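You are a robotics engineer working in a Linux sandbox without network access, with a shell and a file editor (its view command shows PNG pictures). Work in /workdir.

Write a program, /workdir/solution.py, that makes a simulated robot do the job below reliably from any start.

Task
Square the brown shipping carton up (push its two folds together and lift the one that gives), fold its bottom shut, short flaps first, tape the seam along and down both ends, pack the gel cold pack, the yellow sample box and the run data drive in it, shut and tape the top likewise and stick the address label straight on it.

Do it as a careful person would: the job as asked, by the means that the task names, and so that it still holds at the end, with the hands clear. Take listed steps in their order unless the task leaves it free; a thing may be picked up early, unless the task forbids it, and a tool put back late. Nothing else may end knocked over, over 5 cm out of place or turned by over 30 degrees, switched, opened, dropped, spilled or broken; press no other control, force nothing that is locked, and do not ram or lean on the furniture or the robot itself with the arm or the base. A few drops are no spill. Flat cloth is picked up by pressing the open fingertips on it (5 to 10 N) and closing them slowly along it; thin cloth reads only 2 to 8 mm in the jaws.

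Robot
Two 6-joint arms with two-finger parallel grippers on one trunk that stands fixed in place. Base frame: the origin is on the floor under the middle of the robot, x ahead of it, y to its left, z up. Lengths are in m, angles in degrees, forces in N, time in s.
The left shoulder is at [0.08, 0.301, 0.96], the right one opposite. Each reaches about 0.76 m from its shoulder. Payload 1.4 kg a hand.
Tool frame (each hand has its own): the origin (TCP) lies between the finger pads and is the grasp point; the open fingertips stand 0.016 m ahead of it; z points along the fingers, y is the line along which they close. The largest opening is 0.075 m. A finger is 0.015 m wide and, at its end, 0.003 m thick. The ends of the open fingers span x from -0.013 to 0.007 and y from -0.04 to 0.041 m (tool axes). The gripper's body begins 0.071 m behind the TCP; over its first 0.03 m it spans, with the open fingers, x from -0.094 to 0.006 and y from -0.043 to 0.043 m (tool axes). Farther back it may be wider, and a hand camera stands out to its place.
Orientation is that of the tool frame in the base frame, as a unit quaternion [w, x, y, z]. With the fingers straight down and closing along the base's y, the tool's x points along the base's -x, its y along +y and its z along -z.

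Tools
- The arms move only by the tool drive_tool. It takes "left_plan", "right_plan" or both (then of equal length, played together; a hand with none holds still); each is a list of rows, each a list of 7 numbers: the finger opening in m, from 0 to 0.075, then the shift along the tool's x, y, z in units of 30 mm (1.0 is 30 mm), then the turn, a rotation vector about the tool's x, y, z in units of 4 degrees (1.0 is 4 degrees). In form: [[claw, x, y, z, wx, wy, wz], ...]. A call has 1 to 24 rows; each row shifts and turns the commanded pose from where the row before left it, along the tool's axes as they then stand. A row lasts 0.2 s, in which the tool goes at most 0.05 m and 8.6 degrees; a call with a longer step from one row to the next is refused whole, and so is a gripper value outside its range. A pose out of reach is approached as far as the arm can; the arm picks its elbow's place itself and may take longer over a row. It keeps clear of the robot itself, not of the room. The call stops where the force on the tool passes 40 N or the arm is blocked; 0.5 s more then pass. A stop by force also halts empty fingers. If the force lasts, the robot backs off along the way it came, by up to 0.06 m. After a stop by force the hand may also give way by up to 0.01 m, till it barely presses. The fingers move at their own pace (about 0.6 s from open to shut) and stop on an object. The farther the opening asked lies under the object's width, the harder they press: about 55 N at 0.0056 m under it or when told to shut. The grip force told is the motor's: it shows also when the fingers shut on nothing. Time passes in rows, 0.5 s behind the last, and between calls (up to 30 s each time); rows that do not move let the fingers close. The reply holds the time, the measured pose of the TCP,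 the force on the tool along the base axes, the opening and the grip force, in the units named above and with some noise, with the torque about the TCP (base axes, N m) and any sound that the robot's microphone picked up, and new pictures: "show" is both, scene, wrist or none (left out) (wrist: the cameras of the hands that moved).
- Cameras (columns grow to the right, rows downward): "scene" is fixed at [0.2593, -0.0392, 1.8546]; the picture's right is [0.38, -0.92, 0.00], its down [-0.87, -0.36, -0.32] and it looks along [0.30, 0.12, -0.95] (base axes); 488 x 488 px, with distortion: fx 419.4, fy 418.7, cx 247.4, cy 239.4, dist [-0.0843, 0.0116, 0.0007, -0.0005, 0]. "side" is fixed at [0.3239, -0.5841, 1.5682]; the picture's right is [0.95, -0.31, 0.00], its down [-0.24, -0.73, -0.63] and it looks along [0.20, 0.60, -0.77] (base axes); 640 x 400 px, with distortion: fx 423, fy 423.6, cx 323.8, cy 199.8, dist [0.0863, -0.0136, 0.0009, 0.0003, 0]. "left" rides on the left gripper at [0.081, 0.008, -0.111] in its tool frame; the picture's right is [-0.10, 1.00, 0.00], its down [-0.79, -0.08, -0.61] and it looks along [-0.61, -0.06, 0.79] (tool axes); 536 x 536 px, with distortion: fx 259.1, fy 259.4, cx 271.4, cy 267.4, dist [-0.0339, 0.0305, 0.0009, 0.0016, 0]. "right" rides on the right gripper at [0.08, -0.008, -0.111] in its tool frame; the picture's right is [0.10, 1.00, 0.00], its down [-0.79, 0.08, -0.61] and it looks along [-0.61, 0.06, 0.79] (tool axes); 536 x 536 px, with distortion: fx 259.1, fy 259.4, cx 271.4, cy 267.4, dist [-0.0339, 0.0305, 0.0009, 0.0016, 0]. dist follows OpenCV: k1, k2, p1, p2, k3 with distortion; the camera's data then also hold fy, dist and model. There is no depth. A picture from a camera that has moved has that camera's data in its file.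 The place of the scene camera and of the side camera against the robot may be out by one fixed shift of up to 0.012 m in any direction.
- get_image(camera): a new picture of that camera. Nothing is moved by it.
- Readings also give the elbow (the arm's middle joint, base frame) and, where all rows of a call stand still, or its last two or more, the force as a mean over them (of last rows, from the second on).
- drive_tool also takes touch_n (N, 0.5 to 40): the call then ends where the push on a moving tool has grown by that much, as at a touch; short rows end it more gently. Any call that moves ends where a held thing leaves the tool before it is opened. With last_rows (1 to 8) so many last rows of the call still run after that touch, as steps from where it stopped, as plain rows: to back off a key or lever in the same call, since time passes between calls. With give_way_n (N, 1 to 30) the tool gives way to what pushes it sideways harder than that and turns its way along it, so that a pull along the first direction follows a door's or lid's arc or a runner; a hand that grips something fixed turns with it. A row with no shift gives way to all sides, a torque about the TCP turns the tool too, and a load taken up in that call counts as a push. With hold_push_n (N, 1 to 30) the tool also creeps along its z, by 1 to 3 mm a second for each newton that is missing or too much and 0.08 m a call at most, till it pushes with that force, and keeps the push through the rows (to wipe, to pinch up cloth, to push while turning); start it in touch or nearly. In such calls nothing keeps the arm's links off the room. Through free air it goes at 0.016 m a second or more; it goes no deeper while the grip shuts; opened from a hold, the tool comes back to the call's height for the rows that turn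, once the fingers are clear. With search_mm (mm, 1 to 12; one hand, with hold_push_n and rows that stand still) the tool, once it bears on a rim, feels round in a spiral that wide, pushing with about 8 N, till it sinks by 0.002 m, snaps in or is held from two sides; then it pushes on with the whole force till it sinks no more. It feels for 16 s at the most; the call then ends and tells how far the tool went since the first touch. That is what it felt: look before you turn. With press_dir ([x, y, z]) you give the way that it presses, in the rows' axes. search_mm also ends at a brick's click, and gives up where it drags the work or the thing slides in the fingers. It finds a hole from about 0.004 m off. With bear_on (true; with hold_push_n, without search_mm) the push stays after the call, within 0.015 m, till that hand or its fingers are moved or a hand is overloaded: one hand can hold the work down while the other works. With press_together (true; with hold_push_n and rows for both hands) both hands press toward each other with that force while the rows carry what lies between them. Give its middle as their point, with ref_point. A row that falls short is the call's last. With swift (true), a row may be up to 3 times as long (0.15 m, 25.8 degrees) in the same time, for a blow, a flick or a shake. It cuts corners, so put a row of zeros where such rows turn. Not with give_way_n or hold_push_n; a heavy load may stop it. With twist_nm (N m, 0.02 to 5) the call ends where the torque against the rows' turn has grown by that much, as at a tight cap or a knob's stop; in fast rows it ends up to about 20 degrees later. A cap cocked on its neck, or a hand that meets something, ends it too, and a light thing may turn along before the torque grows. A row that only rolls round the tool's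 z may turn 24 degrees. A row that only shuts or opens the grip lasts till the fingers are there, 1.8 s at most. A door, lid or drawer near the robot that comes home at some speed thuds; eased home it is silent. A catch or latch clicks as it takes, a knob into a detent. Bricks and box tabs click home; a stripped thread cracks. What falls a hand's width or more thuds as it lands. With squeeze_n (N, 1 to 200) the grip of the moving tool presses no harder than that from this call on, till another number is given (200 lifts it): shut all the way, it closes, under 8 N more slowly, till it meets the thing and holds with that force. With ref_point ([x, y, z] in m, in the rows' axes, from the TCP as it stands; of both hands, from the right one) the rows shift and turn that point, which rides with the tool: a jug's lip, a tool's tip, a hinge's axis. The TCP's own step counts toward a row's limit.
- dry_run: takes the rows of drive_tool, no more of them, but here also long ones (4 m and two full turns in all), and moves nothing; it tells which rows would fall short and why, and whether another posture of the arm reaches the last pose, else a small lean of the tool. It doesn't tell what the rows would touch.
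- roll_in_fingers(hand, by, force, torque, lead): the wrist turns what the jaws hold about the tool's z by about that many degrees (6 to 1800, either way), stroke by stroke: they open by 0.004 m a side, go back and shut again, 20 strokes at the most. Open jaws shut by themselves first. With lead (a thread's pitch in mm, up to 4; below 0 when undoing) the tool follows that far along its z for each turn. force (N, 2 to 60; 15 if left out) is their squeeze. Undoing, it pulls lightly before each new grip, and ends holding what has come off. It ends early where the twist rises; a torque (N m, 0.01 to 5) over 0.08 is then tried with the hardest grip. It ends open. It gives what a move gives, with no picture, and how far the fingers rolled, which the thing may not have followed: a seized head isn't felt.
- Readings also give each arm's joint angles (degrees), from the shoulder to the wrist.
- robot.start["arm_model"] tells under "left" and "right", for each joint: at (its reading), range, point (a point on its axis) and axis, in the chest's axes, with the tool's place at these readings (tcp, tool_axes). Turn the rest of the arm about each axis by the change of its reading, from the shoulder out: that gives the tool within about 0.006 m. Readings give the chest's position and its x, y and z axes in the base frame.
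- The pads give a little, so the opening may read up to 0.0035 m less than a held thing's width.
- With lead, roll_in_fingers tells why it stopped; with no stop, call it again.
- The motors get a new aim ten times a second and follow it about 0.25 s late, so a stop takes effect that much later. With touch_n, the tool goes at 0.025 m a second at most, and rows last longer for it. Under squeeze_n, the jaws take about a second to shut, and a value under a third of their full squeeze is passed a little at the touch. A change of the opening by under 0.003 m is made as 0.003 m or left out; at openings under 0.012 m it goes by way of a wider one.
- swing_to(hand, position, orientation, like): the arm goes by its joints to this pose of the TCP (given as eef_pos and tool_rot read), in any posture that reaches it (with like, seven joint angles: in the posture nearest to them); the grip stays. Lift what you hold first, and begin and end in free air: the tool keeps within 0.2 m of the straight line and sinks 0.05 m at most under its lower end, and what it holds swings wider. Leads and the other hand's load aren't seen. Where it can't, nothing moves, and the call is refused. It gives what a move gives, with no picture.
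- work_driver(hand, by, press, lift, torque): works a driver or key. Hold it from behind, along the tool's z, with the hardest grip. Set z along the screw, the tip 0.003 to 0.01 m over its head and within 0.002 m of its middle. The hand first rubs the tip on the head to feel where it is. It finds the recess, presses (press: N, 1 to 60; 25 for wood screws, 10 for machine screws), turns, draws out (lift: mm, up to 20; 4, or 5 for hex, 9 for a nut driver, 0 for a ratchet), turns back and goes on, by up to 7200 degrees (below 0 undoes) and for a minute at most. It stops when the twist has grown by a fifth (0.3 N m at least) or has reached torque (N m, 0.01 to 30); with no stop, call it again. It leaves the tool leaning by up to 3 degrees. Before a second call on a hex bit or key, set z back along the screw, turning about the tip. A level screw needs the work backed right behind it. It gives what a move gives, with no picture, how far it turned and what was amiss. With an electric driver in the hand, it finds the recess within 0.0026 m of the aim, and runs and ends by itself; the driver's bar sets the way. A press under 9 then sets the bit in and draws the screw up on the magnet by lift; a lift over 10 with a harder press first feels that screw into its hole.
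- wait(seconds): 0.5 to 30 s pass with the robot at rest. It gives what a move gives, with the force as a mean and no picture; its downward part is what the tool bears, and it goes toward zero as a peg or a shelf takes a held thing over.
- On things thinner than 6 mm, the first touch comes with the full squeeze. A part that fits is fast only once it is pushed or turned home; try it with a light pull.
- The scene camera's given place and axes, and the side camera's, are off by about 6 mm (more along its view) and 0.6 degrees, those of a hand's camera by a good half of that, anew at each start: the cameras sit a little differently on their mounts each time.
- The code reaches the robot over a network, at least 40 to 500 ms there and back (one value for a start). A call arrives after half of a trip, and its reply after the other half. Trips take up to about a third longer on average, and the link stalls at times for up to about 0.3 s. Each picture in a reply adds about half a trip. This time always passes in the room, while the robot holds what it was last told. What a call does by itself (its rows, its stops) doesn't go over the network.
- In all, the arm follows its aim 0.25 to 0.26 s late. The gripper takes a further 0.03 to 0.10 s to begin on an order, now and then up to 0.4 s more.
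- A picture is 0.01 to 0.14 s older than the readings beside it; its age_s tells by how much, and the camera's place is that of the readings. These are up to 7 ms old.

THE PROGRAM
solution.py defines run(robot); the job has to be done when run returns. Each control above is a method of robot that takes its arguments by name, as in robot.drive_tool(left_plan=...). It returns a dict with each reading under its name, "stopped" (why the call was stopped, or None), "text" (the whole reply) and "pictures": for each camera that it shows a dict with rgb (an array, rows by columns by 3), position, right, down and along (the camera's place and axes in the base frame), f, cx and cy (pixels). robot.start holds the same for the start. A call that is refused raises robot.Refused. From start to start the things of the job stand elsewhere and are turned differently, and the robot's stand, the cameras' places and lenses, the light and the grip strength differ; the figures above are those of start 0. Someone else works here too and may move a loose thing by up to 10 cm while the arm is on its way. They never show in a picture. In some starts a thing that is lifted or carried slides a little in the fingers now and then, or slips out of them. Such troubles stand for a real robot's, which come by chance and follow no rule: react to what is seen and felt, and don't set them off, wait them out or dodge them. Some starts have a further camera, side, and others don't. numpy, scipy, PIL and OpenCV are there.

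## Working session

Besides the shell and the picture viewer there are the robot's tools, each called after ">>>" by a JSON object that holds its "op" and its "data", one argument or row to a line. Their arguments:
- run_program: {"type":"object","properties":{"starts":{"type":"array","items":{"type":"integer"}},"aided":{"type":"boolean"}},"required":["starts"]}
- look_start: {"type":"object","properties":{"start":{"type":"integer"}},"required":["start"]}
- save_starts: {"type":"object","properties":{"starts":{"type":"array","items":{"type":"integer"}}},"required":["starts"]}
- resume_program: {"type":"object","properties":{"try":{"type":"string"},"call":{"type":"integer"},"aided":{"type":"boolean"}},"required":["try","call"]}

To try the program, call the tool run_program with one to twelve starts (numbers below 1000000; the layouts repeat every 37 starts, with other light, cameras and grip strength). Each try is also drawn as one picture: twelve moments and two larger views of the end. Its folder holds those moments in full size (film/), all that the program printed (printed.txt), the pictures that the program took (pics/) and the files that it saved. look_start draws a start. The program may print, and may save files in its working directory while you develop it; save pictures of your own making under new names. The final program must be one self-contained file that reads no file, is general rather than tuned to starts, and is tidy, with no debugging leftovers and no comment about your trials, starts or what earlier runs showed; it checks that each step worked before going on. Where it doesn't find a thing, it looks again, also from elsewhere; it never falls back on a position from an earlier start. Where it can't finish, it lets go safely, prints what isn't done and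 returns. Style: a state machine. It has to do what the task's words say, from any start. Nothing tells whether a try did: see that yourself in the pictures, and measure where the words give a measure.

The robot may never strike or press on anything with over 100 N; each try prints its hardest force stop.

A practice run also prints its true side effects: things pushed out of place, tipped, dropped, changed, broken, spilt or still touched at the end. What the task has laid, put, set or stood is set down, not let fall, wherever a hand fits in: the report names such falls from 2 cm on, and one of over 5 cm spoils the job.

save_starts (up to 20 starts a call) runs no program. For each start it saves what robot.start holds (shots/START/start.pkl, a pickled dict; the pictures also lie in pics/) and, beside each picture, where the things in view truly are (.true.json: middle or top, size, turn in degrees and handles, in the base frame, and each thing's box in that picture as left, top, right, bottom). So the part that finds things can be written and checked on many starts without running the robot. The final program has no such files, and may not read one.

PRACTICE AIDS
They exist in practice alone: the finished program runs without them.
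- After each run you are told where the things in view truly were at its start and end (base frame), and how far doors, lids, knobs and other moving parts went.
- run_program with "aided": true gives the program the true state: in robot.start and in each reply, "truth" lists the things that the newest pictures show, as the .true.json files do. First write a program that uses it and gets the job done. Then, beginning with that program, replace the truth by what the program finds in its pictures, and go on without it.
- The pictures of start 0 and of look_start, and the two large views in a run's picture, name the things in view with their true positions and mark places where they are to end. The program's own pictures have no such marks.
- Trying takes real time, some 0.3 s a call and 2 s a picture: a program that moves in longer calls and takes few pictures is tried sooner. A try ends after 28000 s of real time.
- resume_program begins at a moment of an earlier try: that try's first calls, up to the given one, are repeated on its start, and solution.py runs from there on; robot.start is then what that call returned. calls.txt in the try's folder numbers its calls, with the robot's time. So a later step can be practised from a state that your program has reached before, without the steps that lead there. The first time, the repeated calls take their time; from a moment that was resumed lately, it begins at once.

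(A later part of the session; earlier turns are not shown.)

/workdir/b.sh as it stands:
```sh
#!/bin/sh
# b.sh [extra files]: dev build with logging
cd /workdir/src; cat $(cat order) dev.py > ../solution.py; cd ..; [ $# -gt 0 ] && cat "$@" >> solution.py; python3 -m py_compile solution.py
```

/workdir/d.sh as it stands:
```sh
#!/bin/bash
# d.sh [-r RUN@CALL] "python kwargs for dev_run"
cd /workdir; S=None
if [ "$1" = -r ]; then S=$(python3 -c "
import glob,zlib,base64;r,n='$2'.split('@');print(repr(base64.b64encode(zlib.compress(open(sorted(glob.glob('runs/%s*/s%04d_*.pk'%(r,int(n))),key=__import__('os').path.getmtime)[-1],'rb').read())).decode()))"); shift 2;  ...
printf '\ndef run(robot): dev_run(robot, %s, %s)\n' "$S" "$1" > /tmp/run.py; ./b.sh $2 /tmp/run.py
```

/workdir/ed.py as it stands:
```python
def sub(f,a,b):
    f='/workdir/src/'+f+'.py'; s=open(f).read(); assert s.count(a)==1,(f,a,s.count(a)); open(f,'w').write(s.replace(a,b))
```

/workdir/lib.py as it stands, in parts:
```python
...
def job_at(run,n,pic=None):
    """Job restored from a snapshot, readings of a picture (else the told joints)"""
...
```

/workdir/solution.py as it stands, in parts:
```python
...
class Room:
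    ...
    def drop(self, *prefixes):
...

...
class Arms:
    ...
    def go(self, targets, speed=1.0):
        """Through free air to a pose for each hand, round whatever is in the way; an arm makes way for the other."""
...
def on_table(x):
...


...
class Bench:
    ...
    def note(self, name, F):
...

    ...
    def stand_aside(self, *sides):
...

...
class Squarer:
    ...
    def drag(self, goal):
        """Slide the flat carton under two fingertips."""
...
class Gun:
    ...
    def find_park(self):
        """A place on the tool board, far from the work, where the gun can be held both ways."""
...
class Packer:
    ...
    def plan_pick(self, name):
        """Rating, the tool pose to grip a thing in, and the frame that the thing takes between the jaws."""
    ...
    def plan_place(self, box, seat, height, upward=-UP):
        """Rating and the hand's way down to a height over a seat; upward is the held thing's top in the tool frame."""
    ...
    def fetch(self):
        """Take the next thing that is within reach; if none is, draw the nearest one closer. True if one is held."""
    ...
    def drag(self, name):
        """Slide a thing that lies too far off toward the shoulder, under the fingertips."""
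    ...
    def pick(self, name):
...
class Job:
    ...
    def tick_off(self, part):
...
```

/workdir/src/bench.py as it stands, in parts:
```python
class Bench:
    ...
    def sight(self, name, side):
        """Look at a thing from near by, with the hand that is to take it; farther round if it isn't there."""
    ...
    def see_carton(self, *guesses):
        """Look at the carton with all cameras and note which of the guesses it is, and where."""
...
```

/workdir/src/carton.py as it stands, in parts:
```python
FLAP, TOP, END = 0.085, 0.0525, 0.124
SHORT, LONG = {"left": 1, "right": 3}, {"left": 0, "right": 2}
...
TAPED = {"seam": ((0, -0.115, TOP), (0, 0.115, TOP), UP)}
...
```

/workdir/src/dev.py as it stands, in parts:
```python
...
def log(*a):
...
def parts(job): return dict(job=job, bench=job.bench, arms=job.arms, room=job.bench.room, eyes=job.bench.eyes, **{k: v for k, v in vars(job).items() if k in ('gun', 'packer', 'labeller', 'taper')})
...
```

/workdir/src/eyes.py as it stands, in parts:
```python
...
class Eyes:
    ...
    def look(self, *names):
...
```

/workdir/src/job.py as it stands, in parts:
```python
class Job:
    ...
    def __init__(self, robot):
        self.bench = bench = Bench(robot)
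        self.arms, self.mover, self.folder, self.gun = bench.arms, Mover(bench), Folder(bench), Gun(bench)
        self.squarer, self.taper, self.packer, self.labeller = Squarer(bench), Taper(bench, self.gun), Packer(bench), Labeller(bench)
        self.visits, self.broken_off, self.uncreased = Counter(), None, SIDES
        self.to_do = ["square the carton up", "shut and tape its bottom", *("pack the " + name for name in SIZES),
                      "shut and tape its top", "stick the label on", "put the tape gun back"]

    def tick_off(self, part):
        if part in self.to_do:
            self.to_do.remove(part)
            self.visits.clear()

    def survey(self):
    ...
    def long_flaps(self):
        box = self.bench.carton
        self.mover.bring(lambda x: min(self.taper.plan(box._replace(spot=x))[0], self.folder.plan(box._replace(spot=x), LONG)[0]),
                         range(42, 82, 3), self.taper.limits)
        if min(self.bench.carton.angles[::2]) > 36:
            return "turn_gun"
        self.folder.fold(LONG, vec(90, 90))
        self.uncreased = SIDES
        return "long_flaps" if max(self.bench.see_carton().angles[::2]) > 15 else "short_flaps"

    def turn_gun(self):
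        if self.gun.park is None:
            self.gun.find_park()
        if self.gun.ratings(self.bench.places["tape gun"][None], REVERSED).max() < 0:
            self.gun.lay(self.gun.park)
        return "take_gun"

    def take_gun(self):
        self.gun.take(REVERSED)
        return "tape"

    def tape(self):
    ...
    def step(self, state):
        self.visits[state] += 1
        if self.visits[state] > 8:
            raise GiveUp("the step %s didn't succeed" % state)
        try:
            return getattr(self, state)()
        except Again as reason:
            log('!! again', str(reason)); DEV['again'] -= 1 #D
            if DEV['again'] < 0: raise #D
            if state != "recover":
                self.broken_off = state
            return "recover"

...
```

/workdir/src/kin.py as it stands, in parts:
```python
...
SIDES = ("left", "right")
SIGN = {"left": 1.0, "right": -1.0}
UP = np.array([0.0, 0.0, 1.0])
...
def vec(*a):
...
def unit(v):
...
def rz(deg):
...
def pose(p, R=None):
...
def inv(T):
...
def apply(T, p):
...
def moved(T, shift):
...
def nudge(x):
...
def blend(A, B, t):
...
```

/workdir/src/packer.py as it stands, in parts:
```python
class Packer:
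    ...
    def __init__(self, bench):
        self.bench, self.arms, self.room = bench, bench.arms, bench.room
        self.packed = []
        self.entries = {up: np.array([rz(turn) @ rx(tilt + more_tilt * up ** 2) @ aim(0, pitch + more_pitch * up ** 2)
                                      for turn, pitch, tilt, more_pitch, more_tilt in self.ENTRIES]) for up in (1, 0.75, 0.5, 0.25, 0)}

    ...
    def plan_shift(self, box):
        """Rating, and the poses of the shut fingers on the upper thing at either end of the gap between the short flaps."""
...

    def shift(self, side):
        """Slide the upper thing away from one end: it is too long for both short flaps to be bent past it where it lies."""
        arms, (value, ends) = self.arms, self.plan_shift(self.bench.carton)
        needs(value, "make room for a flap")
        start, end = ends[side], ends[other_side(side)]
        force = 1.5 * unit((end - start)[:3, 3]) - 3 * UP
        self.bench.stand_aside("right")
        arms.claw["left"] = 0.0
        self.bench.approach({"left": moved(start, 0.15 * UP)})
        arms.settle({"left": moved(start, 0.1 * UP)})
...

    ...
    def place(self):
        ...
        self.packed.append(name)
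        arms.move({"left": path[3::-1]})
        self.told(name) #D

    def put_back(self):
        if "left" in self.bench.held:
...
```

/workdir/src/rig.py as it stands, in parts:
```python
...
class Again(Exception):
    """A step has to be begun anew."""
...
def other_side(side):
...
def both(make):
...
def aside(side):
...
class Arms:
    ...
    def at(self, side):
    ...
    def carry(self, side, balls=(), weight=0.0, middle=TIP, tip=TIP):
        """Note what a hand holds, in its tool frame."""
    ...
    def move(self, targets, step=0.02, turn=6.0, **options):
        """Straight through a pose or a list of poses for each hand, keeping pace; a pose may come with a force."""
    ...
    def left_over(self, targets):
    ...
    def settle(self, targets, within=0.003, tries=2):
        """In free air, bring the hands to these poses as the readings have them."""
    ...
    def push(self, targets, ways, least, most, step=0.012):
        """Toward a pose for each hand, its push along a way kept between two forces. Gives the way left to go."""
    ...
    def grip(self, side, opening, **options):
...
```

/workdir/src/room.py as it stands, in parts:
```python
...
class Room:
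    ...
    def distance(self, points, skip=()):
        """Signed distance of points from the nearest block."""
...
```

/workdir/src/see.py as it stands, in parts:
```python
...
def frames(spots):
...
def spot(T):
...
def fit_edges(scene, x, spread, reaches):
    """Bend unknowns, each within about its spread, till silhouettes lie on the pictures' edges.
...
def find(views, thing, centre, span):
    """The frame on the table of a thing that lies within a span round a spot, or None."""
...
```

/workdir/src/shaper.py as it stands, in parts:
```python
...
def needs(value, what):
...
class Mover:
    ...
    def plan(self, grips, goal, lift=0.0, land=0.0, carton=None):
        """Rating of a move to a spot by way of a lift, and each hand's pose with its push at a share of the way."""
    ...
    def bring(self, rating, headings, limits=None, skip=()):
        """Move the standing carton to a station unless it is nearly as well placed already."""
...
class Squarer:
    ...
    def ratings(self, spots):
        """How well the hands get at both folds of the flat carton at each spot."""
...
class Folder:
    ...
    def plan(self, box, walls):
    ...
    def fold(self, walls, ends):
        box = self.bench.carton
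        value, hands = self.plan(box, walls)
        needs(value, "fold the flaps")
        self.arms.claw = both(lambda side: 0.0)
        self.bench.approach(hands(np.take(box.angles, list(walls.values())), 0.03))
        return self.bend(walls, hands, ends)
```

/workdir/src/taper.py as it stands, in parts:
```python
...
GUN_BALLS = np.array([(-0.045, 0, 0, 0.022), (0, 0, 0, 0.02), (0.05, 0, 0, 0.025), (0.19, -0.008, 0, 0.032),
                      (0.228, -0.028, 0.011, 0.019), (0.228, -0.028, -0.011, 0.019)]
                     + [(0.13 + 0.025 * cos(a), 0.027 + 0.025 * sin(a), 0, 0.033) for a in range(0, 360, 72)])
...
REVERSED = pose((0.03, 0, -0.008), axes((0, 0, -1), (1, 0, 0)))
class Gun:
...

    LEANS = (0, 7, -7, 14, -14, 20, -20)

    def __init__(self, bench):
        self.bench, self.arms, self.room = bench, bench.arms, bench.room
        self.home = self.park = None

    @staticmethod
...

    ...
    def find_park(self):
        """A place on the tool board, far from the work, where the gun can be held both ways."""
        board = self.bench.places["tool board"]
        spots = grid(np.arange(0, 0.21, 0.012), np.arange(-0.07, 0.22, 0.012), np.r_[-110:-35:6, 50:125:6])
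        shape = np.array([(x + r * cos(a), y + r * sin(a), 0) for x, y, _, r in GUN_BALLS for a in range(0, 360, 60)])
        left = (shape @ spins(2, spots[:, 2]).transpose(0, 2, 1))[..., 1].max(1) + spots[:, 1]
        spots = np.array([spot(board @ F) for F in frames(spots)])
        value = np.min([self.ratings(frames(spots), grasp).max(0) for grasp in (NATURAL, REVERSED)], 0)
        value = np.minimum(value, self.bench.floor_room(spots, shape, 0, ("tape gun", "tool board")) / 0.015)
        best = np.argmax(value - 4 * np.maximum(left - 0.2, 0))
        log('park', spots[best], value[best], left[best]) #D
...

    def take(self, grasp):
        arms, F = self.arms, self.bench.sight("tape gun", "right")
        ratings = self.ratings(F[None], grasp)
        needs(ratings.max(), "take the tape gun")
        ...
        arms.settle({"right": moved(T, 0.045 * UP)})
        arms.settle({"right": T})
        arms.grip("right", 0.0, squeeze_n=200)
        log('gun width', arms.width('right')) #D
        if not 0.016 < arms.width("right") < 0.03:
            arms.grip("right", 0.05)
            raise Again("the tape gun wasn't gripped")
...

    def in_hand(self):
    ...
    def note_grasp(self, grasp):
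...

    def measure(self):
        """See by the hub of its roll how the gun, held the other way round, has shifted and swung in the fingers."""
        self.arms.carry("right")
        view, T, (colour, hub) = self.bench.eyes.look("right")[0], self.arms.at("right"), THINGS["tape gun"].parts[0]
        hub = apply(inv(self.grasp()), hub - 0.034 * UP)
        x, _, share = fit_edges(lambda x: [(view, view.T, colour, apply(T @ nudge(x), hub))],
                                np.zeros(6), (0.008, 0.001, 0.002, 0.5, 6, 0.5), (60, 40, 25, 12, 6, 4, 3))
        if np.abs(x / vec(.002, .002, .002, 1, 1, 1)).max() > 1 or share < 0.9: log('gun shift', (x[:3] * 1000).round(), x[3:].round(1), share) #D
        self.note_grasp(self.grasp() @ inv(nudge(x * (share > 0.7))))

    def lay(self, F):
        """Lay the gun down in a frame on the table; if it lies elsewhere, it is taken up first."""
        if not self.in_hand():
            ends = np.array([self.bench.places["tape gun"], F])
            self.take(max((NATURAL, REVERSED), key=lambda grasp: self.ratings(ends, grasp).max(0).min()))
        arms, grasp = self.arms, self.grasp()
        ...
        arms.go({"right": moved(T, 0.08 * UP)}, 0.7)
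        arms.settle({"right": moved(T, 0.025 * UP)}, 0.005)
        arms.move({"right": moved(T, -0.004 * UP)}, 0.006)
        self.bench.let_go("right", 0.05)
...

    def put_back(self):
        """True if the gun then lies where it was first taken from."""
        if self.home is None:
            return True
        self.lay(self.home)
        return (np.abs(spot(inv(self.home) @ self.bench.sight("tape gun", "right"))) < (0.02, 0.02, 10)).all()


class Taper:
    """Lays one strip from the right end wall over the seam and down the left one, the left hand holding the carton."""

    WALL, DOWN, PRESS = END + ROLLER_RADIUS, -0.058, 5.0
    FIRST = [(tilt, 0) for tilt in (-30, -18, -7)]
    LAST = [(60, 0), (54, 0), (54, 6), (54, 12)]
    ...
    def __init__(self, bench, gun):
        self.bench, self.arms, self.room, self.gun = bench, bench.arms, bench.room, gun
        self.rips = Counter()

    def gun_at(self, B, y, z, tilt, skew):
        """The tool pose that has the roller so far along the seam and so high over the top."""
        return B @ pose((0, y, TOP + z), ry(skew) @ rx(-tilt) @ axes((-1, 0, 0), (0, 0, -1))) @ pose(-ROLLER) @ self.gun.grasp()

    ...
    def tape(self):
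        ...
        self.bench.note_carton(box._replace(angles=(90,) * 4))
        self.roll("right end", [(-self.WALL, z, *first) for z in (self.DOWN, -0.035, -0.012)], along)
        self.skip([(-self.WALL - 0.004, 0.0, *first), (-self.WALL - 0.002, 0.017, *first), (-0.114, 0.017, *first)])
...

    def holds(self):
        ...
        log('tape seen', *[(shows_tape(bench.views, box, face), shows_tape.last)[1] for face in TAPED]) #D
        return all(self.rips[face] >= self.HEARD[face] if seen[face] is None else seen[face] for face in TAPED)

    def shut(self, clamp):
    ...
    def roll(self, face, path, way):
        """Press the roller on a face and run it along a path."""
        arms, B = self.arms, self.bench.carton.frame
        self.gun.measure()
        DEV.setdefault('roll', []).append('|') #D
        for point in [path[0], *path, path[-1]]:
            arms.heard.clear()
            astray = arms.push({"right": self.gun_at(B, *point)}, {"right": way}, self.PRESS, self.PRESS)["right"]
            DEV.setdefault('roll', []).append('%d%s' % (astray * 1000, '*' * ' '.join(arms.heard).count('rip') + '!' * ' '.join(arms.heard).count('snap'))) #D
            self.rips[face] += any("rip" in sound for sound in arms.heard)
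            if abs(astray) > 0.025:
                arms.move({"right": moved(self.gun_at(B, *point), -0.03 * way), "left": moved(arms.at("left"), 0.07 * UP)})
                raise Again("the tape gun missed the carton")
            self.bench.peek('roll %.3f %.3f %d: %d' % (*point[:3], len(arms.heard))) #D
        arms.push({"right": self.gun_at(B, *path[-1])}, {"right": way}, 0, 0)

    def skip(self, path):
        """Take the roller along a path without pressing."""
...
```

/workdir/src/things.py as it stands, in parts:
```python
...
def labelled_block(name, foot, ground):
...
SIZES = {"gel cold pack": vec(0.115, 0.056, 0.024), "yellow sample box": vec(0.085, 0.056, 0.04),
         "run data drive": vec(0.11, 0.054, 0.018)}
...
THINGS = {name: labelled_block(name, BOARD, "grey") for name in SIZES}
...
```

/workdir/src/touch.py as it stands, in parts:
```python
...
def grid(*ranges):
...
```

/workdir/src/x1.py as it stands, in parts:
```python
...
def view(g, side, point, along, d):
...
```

```bash
cd /workdir && cat > /tmp/e.py <<'E'
from ed import sub
# gun
sub('taper','''    LEANS = (0, 7, -7, 14, -14, 20, -20)
''','''    LEANS = (0, 7, -7, 14, -14, 20, -20)
    MIDDLE = pose((0.094, 0.017, 0))
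    SWERVES = ((0, 0), (0.02, -10), (0.03, -20), (0.03, 15))
''')
sub('taper','''        spots = grid(np.arange(0, 0.21, 0.012), np.arange(-0.07, 0.22, 0.012), np.r_[-110:-35:6, 50:125:6])
''','''        spots = grid(np.arange(-0.132, 0.21, 0.012), np.arange(-0.07, 0.22, 0.012), np.r_[-110:-35:6, 50:125:6])
''')
sub('taper','''        spots = np.array([spot(board @ F) for F in frames(spots)])
''','''        costs = 4 * np.maximum(left - 0.2, 0) + 0.45 * (spots[:, 0] < -0.001)
        spots = np.array([spot(board @ F) for F in frames(spots)])
''')
sub('taper','''np.argmax(value - 4 * np.maximum(left - 0.2, 0))''','''np.argmax(value - costs)''')
sub('taper','''("tape gun", "tool board")) / 0.015)''','''("tape gun", "tool board")) / 0.02)''')
sub('taper','''        """A place on the tool board, far''','''        """A place at the tool board, far''')
sub('taper','''        arms.settle({"right": T})
        arms.grip("right", 0.0, squeeze_n=200)
''','''        arms.settle({"right": T})
        if grasp is REVERSED:
            grasp = grasp @ pose(self.seen_shift(inv(F @ pose(0.034 * UP)) @ T, (0.008, 0.008, 0.008, 0.5, 0.5, 0.5))[:3] * (-1, 0, -1))
        arms.grip("right", 0.0, squeeze_n=200)
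''')
sub('taper','''    def measure(self):
        """See by the hub of its roll how the gun, held the other way round, has shifted and swung in the fingers."""
        self.arms.carry("right")
        view, T, (colour, hub) = self.bench.eyes.look("right")[0], self.arms.at("right"), THINGS["tape gun"].parts[0]
        hub = apply(inv(self.grasp()), hub - 0.034 * UP)
        x, _, share = fit_edges(lambda x: [(view, view.T, colour, apply(T @ nudge(x), hub))],
                                np.zeros(6), (0.008, 0.001, 0.002, 0.5, 6, 0.5), (60, 40, 25, 12, 6, 4, 3))
        if np.abs(x / vec(.002, .002, .002, 1, 1, 1)).max() > 1 or share < 0.9: log('gun shift', (x[:3] * 1000).round(), x[3:].round(1), share) #D
        self.note_grasp(self.grasp() @ inv(nudge(x * (share > 0.7))))
''','''    def seen_shift(self, grasp, spread):
        """How far the gun is off a grasp, by the hub of its roll; the hand sees this only the other way round."""
        view, T, (colour, hub) = self.bench.eyes.look("right")[0], self.arms.at("right"), THINGS["tape gun"].parts[0]
        hub = apply(inv(grasp), hub - 0.034 * UP)
        x, _, share = fit_edges(lambda x: [(view, view.T, colour, apply(T @ nudge(x), hub))],
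                                np.zeros(6), spread, (60, 40, 25, 12, 6, 4, 3))
        if np.abs(x / vec(.002, .002, .002, 1, 1, 1)).max() > 1 or share < 0.9: log('gun shift', (x[:3] * 1000).round(), x[3:].round(1), share) #D
        return x * (share > 0.55)

    def measure(self):
        """See how the gun has slid and swung in the fingers."""
        self.arms.carry("right")
        self.note_grasp(self.grasp() @ inv(nudge(self.seen_shift(self.grasp(), (0.008, 0.001, 0.002, 0.5, 6, 0.5)))))
''')
sub('taper','''        arms.settle({"right": moved(T, 0.025 * UP)}, 0.005)
''','''        arms.move({"right": moved(T, 0.025 * UP)}, 0.012)
        if arms.at("right")[2, 3] > T[2, 3] + 0.042:
            raise Again("something lies under the tape gun")
        arms.settle({"right": moved(T, 0.025 * UP)}, 0.005)
''')
sub('taper','''    def put_back(self):
        """True if the gun then lies where it was first taken from."""
        if self.home is None:
            return True
        self.lay(self.home)
        return (np.abs(spot(inv(self.home) @ self.bench.sight("tape gun", "right"))) < (0.02, 0.02, 10)).all()
''','''    def put_back(self):
        """True if the gun then lies where it was first taken from. It swerves a little if the feeder is in the way."""
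        if self.home is None:
            return True
        places = [self.home @ self.MIDDLE @ pose((0, y, 0), rz(turn)) @ inv(self.MIDDLE) for y, turn in self.SWERVES]
        gaps = [self.room.distance(apply(F, GUN_BALLS[:, :3] + 0.034 * UP), ("table", "tool board", "tape gun")).min() for F in places]
        places = [F for F, gap in zip(places, gaps) if gap >= min(0.04, max(gaps))]
        F, self.returns = places[self.returns % len(places)], self.returns + 1
        self.lay(F)
        x, y, turn = spot(inv(self.home @ self.MIDDLE) @ self.bench.sight("tape gun", "right") @ self.MIDDLE)
        log('gun back', x, y, turn, np.array(gaps)) #D
        return math.hypot(x, y) < 0.04 and abs(turn) < 25
''')
sub('taper','''        self.home = self.park = None
''','''        self.home, self.park, self.returns = None, None, 0
''')
# taper
sub('taper','''        self.rips = Counter()

    def gun_at''','''        self.rips, self.misses = Counter(), 0

    def gun_at''')
sub('taper','''so high over the top."""
        return B @ pose((0, y, TOP + z),''','''so high over the top; after a miss, a little aside."""
        x = (0, 0.007, -0.007)[self.misses % 3]
        return B @ pose((x, y, TOP + z),''')
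sub('taper','''        self.roll("right end",''','''        self.gun.measure()
        self.skip([(-self.WALL - 0.012, self.DOWN, *first)])
        self.roll("right end",''')
sub('taper','''        return all(self.rips[face] >= self.HEARD[face] if seen[face] is None else seen[face] for face in TAPED)
''','''        taped = all(self.rips[face] >= self.HEARD[face] if seen[face] is None else seen[face] for face in TAPED)
        self.misses += not taped
        return taped
''')
sub('taper','''        arms, B = self.arms, self.bench.carton.frame
        self.gun.measure()
''','''        arms, B, steer = self.arms, self.bench.carton.frame, 0.0
        self.gun.measure()
''')
sub('taper','''            astray = arms.push({"right": self.gun_at(B, *point)}, {"right": way}, self.PRESS, self.PRESS)["right"]
            DEV.setdefault('roll', []).append('%d%s' % (astray * 1000,''','''            T = self.gun_at(B, *point)
            astray = arms.push({"right": moved(T, steer * B[:3, 0])}, {"right": way}, self.PRESS, self.PRESS)["right"]
            steer = np.clip(steer + 0.5 * arms.left_over({"right": T})["right"] @ B[:3, 0], -0.012, 0.012)
            DEV.setdefault('roll', []).append('%d/%d%s' % (astray * 1000, arms.left_over({"right": T})["right"] @ B[:3, 0] * -1000,''')
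sub('taper','''moved(self.gun_at(B, *point), -0.03 * way)''','''moved(T, -0.03 * way)''')
sub('taper','''        arms.push({"right": self.gun_at(B, *path[-1])}, {"right": way}, 0, 0)''','''        arms.push({"right": moved(T, steer * B[:3, 0])}, {"right": way}, 0, 0)''')
# packer
sub('packer','''        self.packed = []
''','''        self.packed, self.jut = [], None
''')
sub('packer','''    def shift(self, side):
        """Slide the upper thing away from one end: it is too long for both short flaps to be bent past it where it lies."""
        arms, (value, ends) = self.arms, self.plan_shift(self.bench.carton)
        needs(value, "make room for a flap")
        start, end = ends[side], ends[other_side(side)]
        force = 1.5 * unit((end - start)[:3, 3]) - 3 * UP
''','''    def see_upper(self):
        """From over the open carton, see how far the upper thing juts from the middle toward each end."""
        name, B = [name for name in self.packed if name != "yellow sample box"][-1], self.bench.carton.frame
        F = find(self.bench.eyes.look("left"), labelled_block(name, 0.049 - SIZES[name][2], "card"),
                 spot(B @ pose((0.036, 0.008, 0), rz(90))), vec(0.015, 0.025, 10))
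        along = 0.005 if F is None else (inv(B) @ F)[1, 3]
        log('upper', F is not None, along) #D
        self.jut = both(lambda side: SIZES[name][0] / 2 + SIGN[side] * along)

    def shift(self, side, jut):
        """Slide the upper thing away from one end: it is too long for both short flaps to be bent past it where it lies."""
        arms, (value, ends) = self.arms, self.plan_shift(self.bench.carton)
        needs(value, "make room for a flap")
        stroke = np.clip(self.jut[side] - jut + 0.004, 0.008, 0.023)
        self.jut = both(lambda end: self.jut[end] + (-stroke if end == side else stroke))
        start, end = ends[side], blend(ends[side], ends[other_side(side)], stroke / 0.023)
        force = 1.5 * unit((end - start)[:3, 3]) - 3 * UP
''')
sub('packer','''        arms.move({"left": path[3::-1]})
''','''        arms.move({"left": path[3::-1]})
        if under:
            self.see_upper()
''')
sub('job','''        self.visits, self.broken_off, self.uncreased = Counter(), None, SIDES
''','''        self.visits, self.broken_off, self.uncreased, self.setbacks = Counter(), None, SIDES, 0
''')
sub('job','''            self.visits.clear()
''','''            self.visits, self.setbacks = Counter(), 0
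''')
sub('job','''        box = self.bench.carton
        self.mover.bring(lambda x: self.folder.plan(box._replace(spot=x), SHORT)[0], range(-10, 41, 5))
        next_up = SIDES if box.LEGS else self.uncreased[-1:]
        if not box.LEGS and self.visits["short_flaps"] > 1:
            self.packer.shift(*next_up)
        reached = self.folder.fold(SHORT, vec(*(158 if side in next_up else 118 for side in SIDES)))
        self.bench.see_carton()
        self.uncreased = [side for side, angle in zip(SIDES, reached) if side in self.uncreased and angle < 149 - 3 * self.visits["short_flaps"]]
        return "short_flaps" if self.uncreased else "long_flaps"
''','''        """The short flaps are bent far in, so that they spring back no higher than level."""
        box = self.bench.carton
        next_up = SIDES if box.LEGS else self.uncreased[-1:]
        if not box.LEGS and self.packer.jut[next_up[0]] > self.free_jut():
            return "shift_goods"
        self.mover.bring(lambda x: self.folder.plan(box._replace(spot=x), SHORT)[0], range(-10, 41, 5))
        reached = self.folder.fold(SHORT, vec(*(158 if side in next_up else 118 for side in SIDES)))
        self.bench.see_carton()
        self.uncreased = [side for side, angle in zip(SIDES, reached) if side in self.uncreased and angle < 151 - 3 * self.setbacks]
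        self.setbacks += any(side in self.uncreased for side in next_up)
        return "short_flaps" if self.uncreased else "long_flaps"

    def free_jut(self):
        """How far the upper thing may reach from the middle toward a short flap that is to swing past it."""
        return 0.049 - 0.005 * self.setbacks

    def shift_goods(self):
        box = self.bench.carton
        self.mover.bring(lambda x: min(1.5 * self.packer.plan_shift(box._replace(spot=x))[0],
                                       self.folder.plan(box._replace(spot=x), SHORT)[0]), range(-10, 41, 5))
        self.packer.shift(self.uncreased[-1], self.free_jut())
        return "short_flaps"
''')
sub('job','''        self.uncreased = SIDES
        return "long_flaps" if max(self.bench.see_carton().angles[::2]) > 15 else "short_flaps"
''','''        jammed = max(self.bench.see_carton().angles[::2]) < 15
        self.uncreased, self.setbacks = SIDES, self.setbacks + jammed
        return "short_flaps" if jammed else "long_flaps"
''')
sub('job','''        if self.gun.ratings(self.bench.places["tape gun"][None], REVERSED).max() < 0:
            self.gun.lay(self.gun.park)
        return "take_gun"

    def take_gun(self):
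        self.gun.take(REVERSED)
        return "tape"
''','''        if self.gun.in_hand() or self.gun.ratings(self.bench.sight("tape gun", "right")[None], REVERSED).max() < 0.1:
            self.gun.lay(self.gun.park)
            return "take_gun"
        self.gun.take(REVERSED)
        return "tape"
''')
sub('job','''    def turn_gun(self):
''','''    def take_gun(self):
        """A gun that can't be taken the other way round where it lies is first laid where it can."""
''')
sub('job','''            return "turn_gun"
        self.folder''','''            return "take_gun"
        self.folder''')
sub('job','''            return "turn_gun"
        self.gun.measure''','''            return "take_gun"
        self.gun.measure''')
sub('job','''        if self.visits[state] > 8:''','''        if self.visits[state] > 12:''')
sub('taper','''        arms, F = self.arms, self.bench.sight("tape gun", "right")
''','''        arms, F = self.arms, self.bench.places["tape gun"]
''')
sub('taper','''        places = [self.home @ self.MIDDLE''','''        if not self.in_hand():
            self.bench.sight("tape gun", "right")
        places = [self.home @ self.MIDDLE''')
E
PYTHONPATH=. python3 /tmp/e.py; cat src/eyes.py | sed -n 1,50p; grep -n "^import\|^from" src/*.py; sed -n 1,30p src/kin.py
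```

```text
def base_per_zero(side):
    """The arms read true with their fingers straight down, so errors of the joints' zeros come with one of the base."""
    places = [(vec(0.06, 0.3 * SIGN[side], z) + rz(a) @ vec(r, 0, 0), aim(a, 0))
              for a in (-40, 0, 40) for r in (0.25, 0.35, 0.45) for z in (0.78, 0.92)]
    Q = ik_rows(side, np.array([pose(p, R) for p, R in places]), AS_READ)[0]
    tips = np.array([arm_points(side, Q, 1e-4 * row)[4][:, :3, 3].ravel() for row in np.eye(13, 12)])
    J = (tips[:12] - tips[12]).T
    return -np.linalg.lstsq(J[:, :6], J[:, 6:], rcond=None)[0]


class Eyes:
    """Takes pictures, each with the true place of its camera and with the arms masked out."""

    def __init__(self, arms):
        self.arms, start = arms, arms.robot.start
        self.fixed = [name for name in start["pictures"] if name not in SIDES]
        self.mount = {name: np.zeros(6) for name in [*self.fixed, *SIDES]}

    def look(self, *names):
        arms, views = self.arms, []
        for name in names:
            joints = arms.joints(name) if name in SIDES else None
            view = Camera(arms.call("get_image", camera=name)["pictures"][name], name, joints)
            view.T = view.place(self.mount[name])
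            for side in SIDES:
                centres, radii = arms.balls(side)
                view.hide(centres[0], radii + (0.001 if side == name else 0.006))
            views.append(view)
        return views

    def overview(self):
        return self.look(*self.fixed)

    def viewpoints(self, side, point, distances, other):
        """Tool poses from which a hand's camera looks down on a point, and the ways in which it looks."""
        ways = ATTITUDES @ vec(-sin(19), 0, cos(19))
        R, ways = ATTITUDES[ways[:, 2] < -0.3], ways[ways[:, 2] < -0.3]
        T = poses(point - ways * np.resize(distances, len(R))[:, None] - R @ hand_balls(0)[-2, :3], R)
        good = rate(self.arms.room, side, [T], 0.075, others=[other], touch=()) > 0.95
        return T[good], ways[good]

    def lookout(self, side, point, distance, swerve, dip, other):
        """A tool pose that shows a point from the arm's own side, or from so many degrees round it."""
        wanted = rz(heading(point - vec(0.06, 0.3 * SIGN[side], 0)) + swerve) @ vec(cos(dip), 0, -sin(dip))
        for share in (1, 0.85, 0.7):
            T, ways = self.viewpoints(side, point, share * distance, other)
            if len(T):
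                return T[np.argmax(ways @ wanted - np.abs(ik_rows(side, T)[0][:, 5]) / 600)]
src/dev.py:3:import pickle, time, base64, zlib, traceback
src/dev.py:4:from PIL import Image
src/kin.py:1:import math
src/kin.py:2:from collections import Counter, namedtuple
src/kin.py:4:import numpy as np
src/kin.py:5:import cv2
src/kin.py:6:from scipy.spatial.transform import Rotation
import math
from collections import Counter, namedtuple

import numpy as np
import cv2
from scipy.spatial.transform import Rotation

SIDES = ("left", "right")
SIGN = {"left": 1.0, "right": -1.0}
UP = np.array([0.0, 0.0, 1.0])
Q_LOW = np.array([-148.0, -88.0, 2.0, -88.0, 2.0, -118.0])
Q_HIGH = np.array([173.0, 118.0, 175.0, 88.0, 178.0, 118.0])
STIFFNESS = np.array([80.0, 80.0, 80.0, 10.0, 10.0, 10.0])
STICTION = np.array([0.22, 0.6, 0.5, 0.55, 0.3, 0.3])
TIP = np.array([0.0, 0.0, 0.016])
WRIST_TO_TCP = np.array([0.044, 0.0, 0.1663])
TABLE = 0.74

# How far each arm's base (shift, turn) and joint zeros lie from what its readings assume; measured at the start.
FAULTS = {side: np.zeros(12) for side in SIDES}
AS_READ = np.zeros(12)


def vec(*a):
    return np.array(a, float)


def unit(v):
    v = np.asarray(v, float)
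    return v / np.linalg.norm(v)
```

```bash
cd /workdir && cat > /tmp/e.py <<'E'
from ed import sub
sub('job','''REVERSED).max() < 0.1:''','''REVERSED).max() < 0:''')
sub('packer','''        if under:
            self.see_upper()
''','')
sub('packer','''        name, B = [name for name in self.packed if name != "yellow sample box"][-1], self.bench.carton.frame
''','''        name, B = [name for name in self.packed if name != "yellow sample box"][-1], self.bench.carton.frame
        self.arms.go({"left": self.plan_place(self.bench.carton, self.UPPER, 0.044)[1][0]})
''')
sub('packer','''    def see_upper(self):''','''    def contents(self):
        """What is in the carton, with anything that slipped out of the fingers over it."""
        for name in SIZES:
            place = inv(self.bench.carton.frame) @ self.bench.places[name]
            if name not in self.packed and (np.abs(place[:2, 3]) < (0.06, 0.09)).all():
                self.packed.append(name)
                self.room.drop(name)
        return self.packed

    def see_upper(self):''')
sub('job','''        packer = self.packer
        if "left" not in self.bench.held:
            self.mover.bring(self.handy, range(-10, 41, 5))
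            self.bench.stand_aside("right")
            if not packer.fetch():
                return "pack"
        packer.place()
        self.tick_off("pack the " + packer.packed[-1])
        return "pack" if len(packer.packed) < len(SIZES) else "short_flaps"
''','''        for name in self.packer.contents():
            self.tick_off("pack the " + name)
        if len(self.packer.packed) == len(SIZES):
            self.packer.see_upper()
            return "short_flaps"
        if "left" in self.bench.held:
            self.packer.place()
        else:
            self.mover.bring(self.handy, range(-10, 41, 5))
            self.bench.stand_aside("right")
            self.packer.fetch()
        return "pack"
''')
sub('packer','''draw the nearest one closer. True if one is held."""''','''draw the nearest one closer."""''')
sub('packer','''        within_reach = self.plan_pick(name)[0] > 0.15
        (self.pick if within_reach else self.drag)(name)
        return within_reach
''','''        if self.plan_pick(name)[0] > 0.15:
            self.pick(name)
        else:
            self.drag(name)
''')
sub('dev',"""most + 3 * (state == 'square')""","""most + 3 * (state in ('square', 'take_gun', 'pack', 'short_flaps'))""")
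E
PYTHONPATH=. python3 /tmp/e.py; cat > /tmp/a.py <<'E'
from lib import *
job=job_at('080_start88',708); g=job.gun
places = [g.home @ g.MIDDLE @ pose((0, y, 0), rz(turn)) @ inv(g.MIDDLE) for y, turn in g.SWERVES]
print([g.room.distance(apply(F, GUN_BALLS[:, :3] + 0.034 * UP), ("table", "tool board", "tape gun")).min() for F in places])
job.bench.note('address label',on_table((.391,-.283,2))@pose((-.026,0,0)))
print([g.room.distance(apply(F, GUN_BALLS[:, :3] + 0.034 * UP), ("table", "tool board", "tape gun")).min() for F in places])
import time
for r,n in (('080_start74',249),('080_start106',216)):
    t=time.time(); job=job_at(r,n); job.gun.find_park(); print(spot(inv(job.bench.places['tool board'])@job.gun.park),time.time()-t)
E
./p /tmp/a.py; ./d.sh "again=8, most=5"; python3 -m pyflakes solution.py 2>/dev/null | head
```

```text
[np.float32(0.06268174), np.float32(0.066689305), np.float32(0.06366682), np.float32(0.05442926)]
[np.float32(0.009573955), np.float32(0.04443543), np.float32(0.06366682), np.float32(0.009686682)]
[ -0.12   -0.022 -80.   ] 1.1837661266326904
[   0.156   -0.07  -110.   ] 2.1035966873168945
```

>>> {"op": "run_program", "data": {
  "starts": [38,94,106,85,74,96,88,127,132,136,144,134],
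  "aided": true
}}

```text
start 38: the program ran to its end; ended at 1085 s after 716 calls; force stops 0; side effects: none; picture: runs/081_start38/film.png
truly, at the start (base frame, m): brown shipping carton middle [0.466, 0.14, 0.742], turned -84.0 degrees; gel cold pack middle [0.367, 0.525, 0.757], turned -145.0 degrees; brown shipping carton inside top [0.422, 0.135, 0.828], turned -84.0 degrees; yellow sample box middle [0.41, 0.444, 0.765], turned -149.0 degrees; run data drive middle [0.453, 0.363, 0.754], turned -153.0 degrees; address label middle [0.5, -0.4, 0.821], turned -84.0 degrees; brown shipping carton back bottom flap middle [0.391, -0.04, 0.752], turned to 0.0 degrees (shut 90.0, open 0.0); brown shipping carton right bottom flap middle [0.399, -0.074, 0.745], turned to -0.0 degrees (shut 90.0, open 0.0); brown shipping carton left bottom flap middle [0.373, 0.165, 0.749], turned to 0.0 degrees (shut 90.0, open 0.0); brown shipping carton front bottom flap middle [0.373, 0.129, 0.742], turned to 0.0 degrees (shut 90.0, open 0.0); brown shipping carton back wall middle [0.484, -0.029, 0.752], turned to 178.0 degrees (shut 90.0, open 0.0); brown shipping carton left wall middle [0.462, 0.174, 0.749], turned to 2.0 degrees (shut 90.0, open 0.0); outgoing goods board middle [0.41, 0.444, 0.742], turned -152.0 degrees; brown shipping carton left top flap middle [0.551, 0.184, 0.749], turned to 0.0 degrees (shut 90.0, open 0.0); brown shipping carton back top flap middle [0.578, -0.019, 0.752], turned to 0.0 degrees (shut 90.0, open 0.0); brown shipping carton front top flap middle [0.559, 0.15, 0.742], turned to 0.0 degrees (shut 90.0, open 0.0)
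truly, at the end (base frame, m): brown shipping carton middle [0.504, 0.079, 0.792], turned -50.0 degrees; address label middle [0.401, -0.001, 0.845], turned 37.0 degrees; outgoing goods board middle [0.41, 0.444, 0.742], turned -152.0 degrees; label feeder middle [0.526, -0.399, 0.782], turned -83.0 degrees
truly, parts that move: brown shipping carton back bottom flap turns from 90 (shut) to 0 (open) degrees: 0 at the start, -8.3 to 90.3 on the way, 90 at the end; brown shipping carton right bottom flap turns from 90 (shut) to 0 (open) degrees: -0 at the start, -0 to 153.8 on the way, 89.7 at the end; brown shipping carton left bottom flap turns from 90 (shut) to 0 (open) degrees: 0 at the start, 0 to 152.9 on the way, 89.7 at the end; brown shipping carton front bottom flap turns from 90 (shut) to 0 (open) degrees: 0 at the start, 0 to 90.3 on the way, 90 at the end; brown shipping carton back wall turns from 90 (shut) to 0 (open) degrees: 178 at the start, 45 to 178 on the way, 92.3 at the end; brown shipping carton left wall turns from 90 (shut) to 0 (open) degrees: 2 at the start, 2 to 135 on the way, 87.7 at the end; brown shipping carton left top flap turns from 90 (shut) to 0 (open) degrees: 0 at the start, 0 to 151.6 on the way, 89.9 at the end; brown shipping carton back top flap turns from 90 (shut) to 0 (open) degrees: 0 at the start, -1.3 to 90.3 on the way, 90.2 at the end

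start 94: the program ran to its end; ended at 1097 s after 784 calls; force stops 0; side effects: none; picture: runs/081_start94/film.png
truly, at the start (base frame, m): brown shipping carton middle [0.511, 0.126, 0.742], turned -91.0 degrees; gel cold pack middle [0.623, 0.53, 0.757], turned 127.0 degrees; brown shipping carton inside top [0.466, 0.127, 0.828], turned -91.0 degrees; yellow sample box middle [0.544, 0.483, 0.765], turned 124.0 degrees; run data drive middle [0.465, 0.436, 0.754], turned 120.0 degrees; address label middle [0.475, -0.414, 0.821], turned -91.0 degrees; brown shipping carton back bottom flap middle [0.414, -0.042, 0.752], turned to 0.0 degrees (shut 90.0, open 0.0); brown shipping carton right bottom flap middle [0.417, -0.077, 0.745], turned to -0.0 degrees (shut 90.0, open 0.0); brown shipping carton front bottom flap middle [0.417, 0.128, 0.742], turned to 0.0 degrees (shut 90.0, open 0.0); brown shipping carton back wall middle [0.508, -0.044, 0.752], turned to 178.0 degrees (shut 90.0, open 0.0); brown shipping carton right wall middle [0.507, -0.079, 0.745], turned to 2.0 degrees (shut 90.0, open 0.0); brown shipping carton left bottom flap middle [0.422, 0.163, 0.749], turned to 0.0 degrees (shut 90.0, open 0.0); brown shipping carton left wall middle [0.512, 0.161, 0.749], turned to 2.0 degrees (shut 90.0, open 0.0); brown shipping carton back top flap middle [0.601, -0.046, 0.752], turned to 0.0 degrees (shut 90.0, open 0.0); blue tape gun middle [0.522, -0.261, 0.774], turned 9.0 degrees; outgoing goods board middle [0.544, 0.483, 0.742], turned 121.0 degrees
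truly, at the end (base frame, m): brown shipping carton middle [0.552, 0.094, 0.792], turned -43.0 degrees; address label middle [0.458, 0.01, 0.845], turned 47.0 degrees; label feeder middle [0.502, -0.415, 0.782], turned -91.0 degrees; outgoing goods board middle [0.544, 0.483, 0.742], turned 121.0 degrees
truly, parts that move: brown shipping carton back bottom flap turns from 90 (shut) to 0 (open) degrees: 0 at the start, -8.4 to 90.3 on the way, 90 at the end; brown shipping carton right bottom flap turns from 90 (shut) to 0 (open) degrees: -0 at the start, -0 to 158.3 on the way, 89.7 at the end; brown shipping carton front bottom flap turns from 90 (shut) to 0 (open) degrees: 0 at the start, -2.9 to 90.3 on the way, 90 at the end; brown shipping carton back wall turns from 90 (shut) to 0 (open) degrees: 178 at the start, 45 to 178 on the way, 91.5 at the end; brown shipping carton right wall turns from 90 (shut) to 0 (open) degrees: 2 at the start, 2 to 135 on the way, 88.5 at the end; brown shipping carton left bottom flap turns from 90 (shut) to 0 (open) degrees: 0 at the start, 0 to 157.5 on the way, 89.9 at the end; brown shipping carton left wall turns from 90 (shut) to 0 (open) degrees: 2 at the start, 2 to 135 on the way, 88.5 at the end; brown shipping carton back top flap turns from 90 (shut) to 0 (open) degrees: 0 at the start, -0.4 to 90.3 on the way, 90.2 at the end

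start 106: the program ran to its end; ended at 1258 s after 727 calls; force stops 0; side effects: none; picture: runs/081_start106/film.png
truly, at the start (base frame, m): brown shipping carton middle [0.423, 0.151, 0.742], turned -87.0 degrees; gel cold pack middle [0.347, 0.422, 0.757], turned -63.0 degrees; brown shipping carton inside top [0.379, 0.148, 0.828], turned -87.0 degrees; yellow sample box middle [0.433, 0.454, 0.765], turned -67.0 degrees; run data drive middle [0.519, 0.486, 0.754], turned -70.0 degrees; address label middle [0.284, -0.37, 0.821], turned -97.0 degrees; brown shipping carton back bottom flap middle [0.339, -0.024, 0.752], turned to 0.0 degrees (shut 90.0, open 0.0); outgoing goods board middle [0.433, 0.454, 0.742], turned -70.0 degrees; brown shipping carton back wall middle [0.433, -0.019, 0.752], turned to 178.0 degrees (shut 90.0, open 0.0); brown shipping carton front bottom flap middle [0.329, 0.146, 0.742], turned to 0.0 degrees (shut 90.0, open 0.0); brown shipping carton left bottom flap middle [0.331, 0.181, 0.749], turned to 0.0 degrees (shut 90.0, open 0.0); brown shipping carton left wall middle [0.421, 0.186, 0.749], turned to 2.0 degrees (shut 90.0, open 0.0); blue tape gun middle [0.346, -0.223, 0.774], turned 3.0 degrees; brown shipping carton left top flap middle [0.511, 0.191, 0.749], turned to 0.0 degrees (shut 90.0, open 0.0); brown shipping carton back top flap middle [0.526, -0.013, 0.752], turned to 0.0 degrees (shut 90.0, open 0.0); brown shipping carton front top flap middle [0.517, 0.156, 0.742], turned to 0.0 degrees (shut 90.0, open 0.0)
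truly, at the end (base frame, m): brown shipping carton middle [0.443, 0.061, 0.792], turned -26.0 degrees; address label middle [0.375, -0.065, 0.845], turned -116.0 degrees; label feeder middle [0.31, -0.373, 0.782], turned -97.0 degrees; outgoing goods board middle [0.433, 0.454, 0.742], turned -70.0 degrees; packing tool board middle [0.348, -0.302, 0.742], turned -97.0 degrees; blue tape gun middle [0.355, -0.198, 0.774], turned -18.0 degrees
truly, parts that move: brown shipping carton back bottom flap turns from 90 (shut) to 0 (open) degrees: 0 at the start, -8.6 to 90.3 on the way, 90 at the end; brown shipping carton back wall turns from 90 (shut) to 0 (open) degrees: 178 at the start, 45 to 178 on the way, 91.4 at the end; brown shipping carton front bottom flap turns from 90 (shut) to 0 (open) degrees: 0 at the start, -1.6 to 90.3 on the way, 90 at the end; brown shipping carton left bottom flap turns from 90 (shut) to 0 (open) degrees: 0 at the start, 0 to 159 on the way, 89.7 at the end; brown shipping carton left wall turns from 90 (shut) to 0 (open) degrees: 2 at the start, 2 to 135 on the way, 88.6 at the end; brown shipping carton left top flap turns from 90 (shut) to 0 (open) degrees: 0 at the start, 0 to 160 on the way, 92.6 at the end; brown shipping carton back top flap turns from 90 (shut) to 0 (open) degrees: 0 at the start, -0.3 to 90.3 on the way, 90.2 at the end; brown shipping carton front top flap turns from 90 (shut) to 0 (open) degrees: 0 at the start, 0 to 90.3 on the way, 90.2 at the end

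start 85: the program ran to its end; ended at 1273 s after 820 calls; force stops 0; side effects: none; picture: runs/081_start85/film.png
truly, at the start (base frame, m): brown shipping carton middle [0.512, -0.052, 0.742], turned -85.0 degrees; gel cold pack middle [0.627, 0.291, 0.757], turned 97.0 degrees; brown shipping carton inside top [0.468, -0.056, 0.828], turned -85.0 degrees; yellow sample box middle [0.535, 0.291, 0.765], turned 93.0 degrees; run data drive middle [0.443, 0.29, 0.754], turned 89.0 degrees; address label middle [0.408, -0.567, 0.821], turned -96.0 degrees; brown shipping carton front bottom flap middle [0.419, -0.061, 0.742], turned to 0.0 degrees (shut 90.0, open 0.0); brown shipping carton back bottom flap middle [0.434, -0.23, 0.752], turned to 0.0 degrees (shut 90.0, open 0.0); brown shipping carton left bottom flap middle [0.419, -0.026, 0.749], turned to 0.0 degrees (shut 90.0, open 0.0); brown shipping carton right bottom flap middle [0.441, -0.265, 0.745], turned to -0.0 degrees (shut 90.0, open 0.0); brown shipping carton back wall middle [0.528, -0.221, 0.752], turned to 178.0 degrees (shut 90.0, open 0.0); brown shipping carton left wall middle [0.509, -0.017, 0.749], turned to 2.0 degrees (shut 90.0, open 0.0); blue tape gun middle [0.467, -0.418, 0.774], turned 4.0 degrees; brown shipping carton front top flap middle [0.605, -0.044, 0.742], turned to 0.0 degrees (shut 90.0, open 0.0); brown shipping carton back top flap middle [0.621, -0.213, 0.752], turned to 0.0 degrees (shut 90.0, open 0.0); brown shipping carton left top flap middle [0.598, -0.009, 0.749], turned to 0.0 degrees (shut 90.0, open 0.0)
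truly, at the end (base frame, m): brown shipping carton middle [0.539, -0.008, 0.792], turned -56.0 degrees; address label middle [0.428, -0.071, 0.845], turned 34.0 degrees; label feeder middle [0.435, -0.573, 0.782], turned -95.0 degrees; packing tool board middle [0.471, -0.499, 0.742], turned -95.0 degrees; blue tape gun middle [0.465, -0.419, 0.774], turned 4.0 degrees
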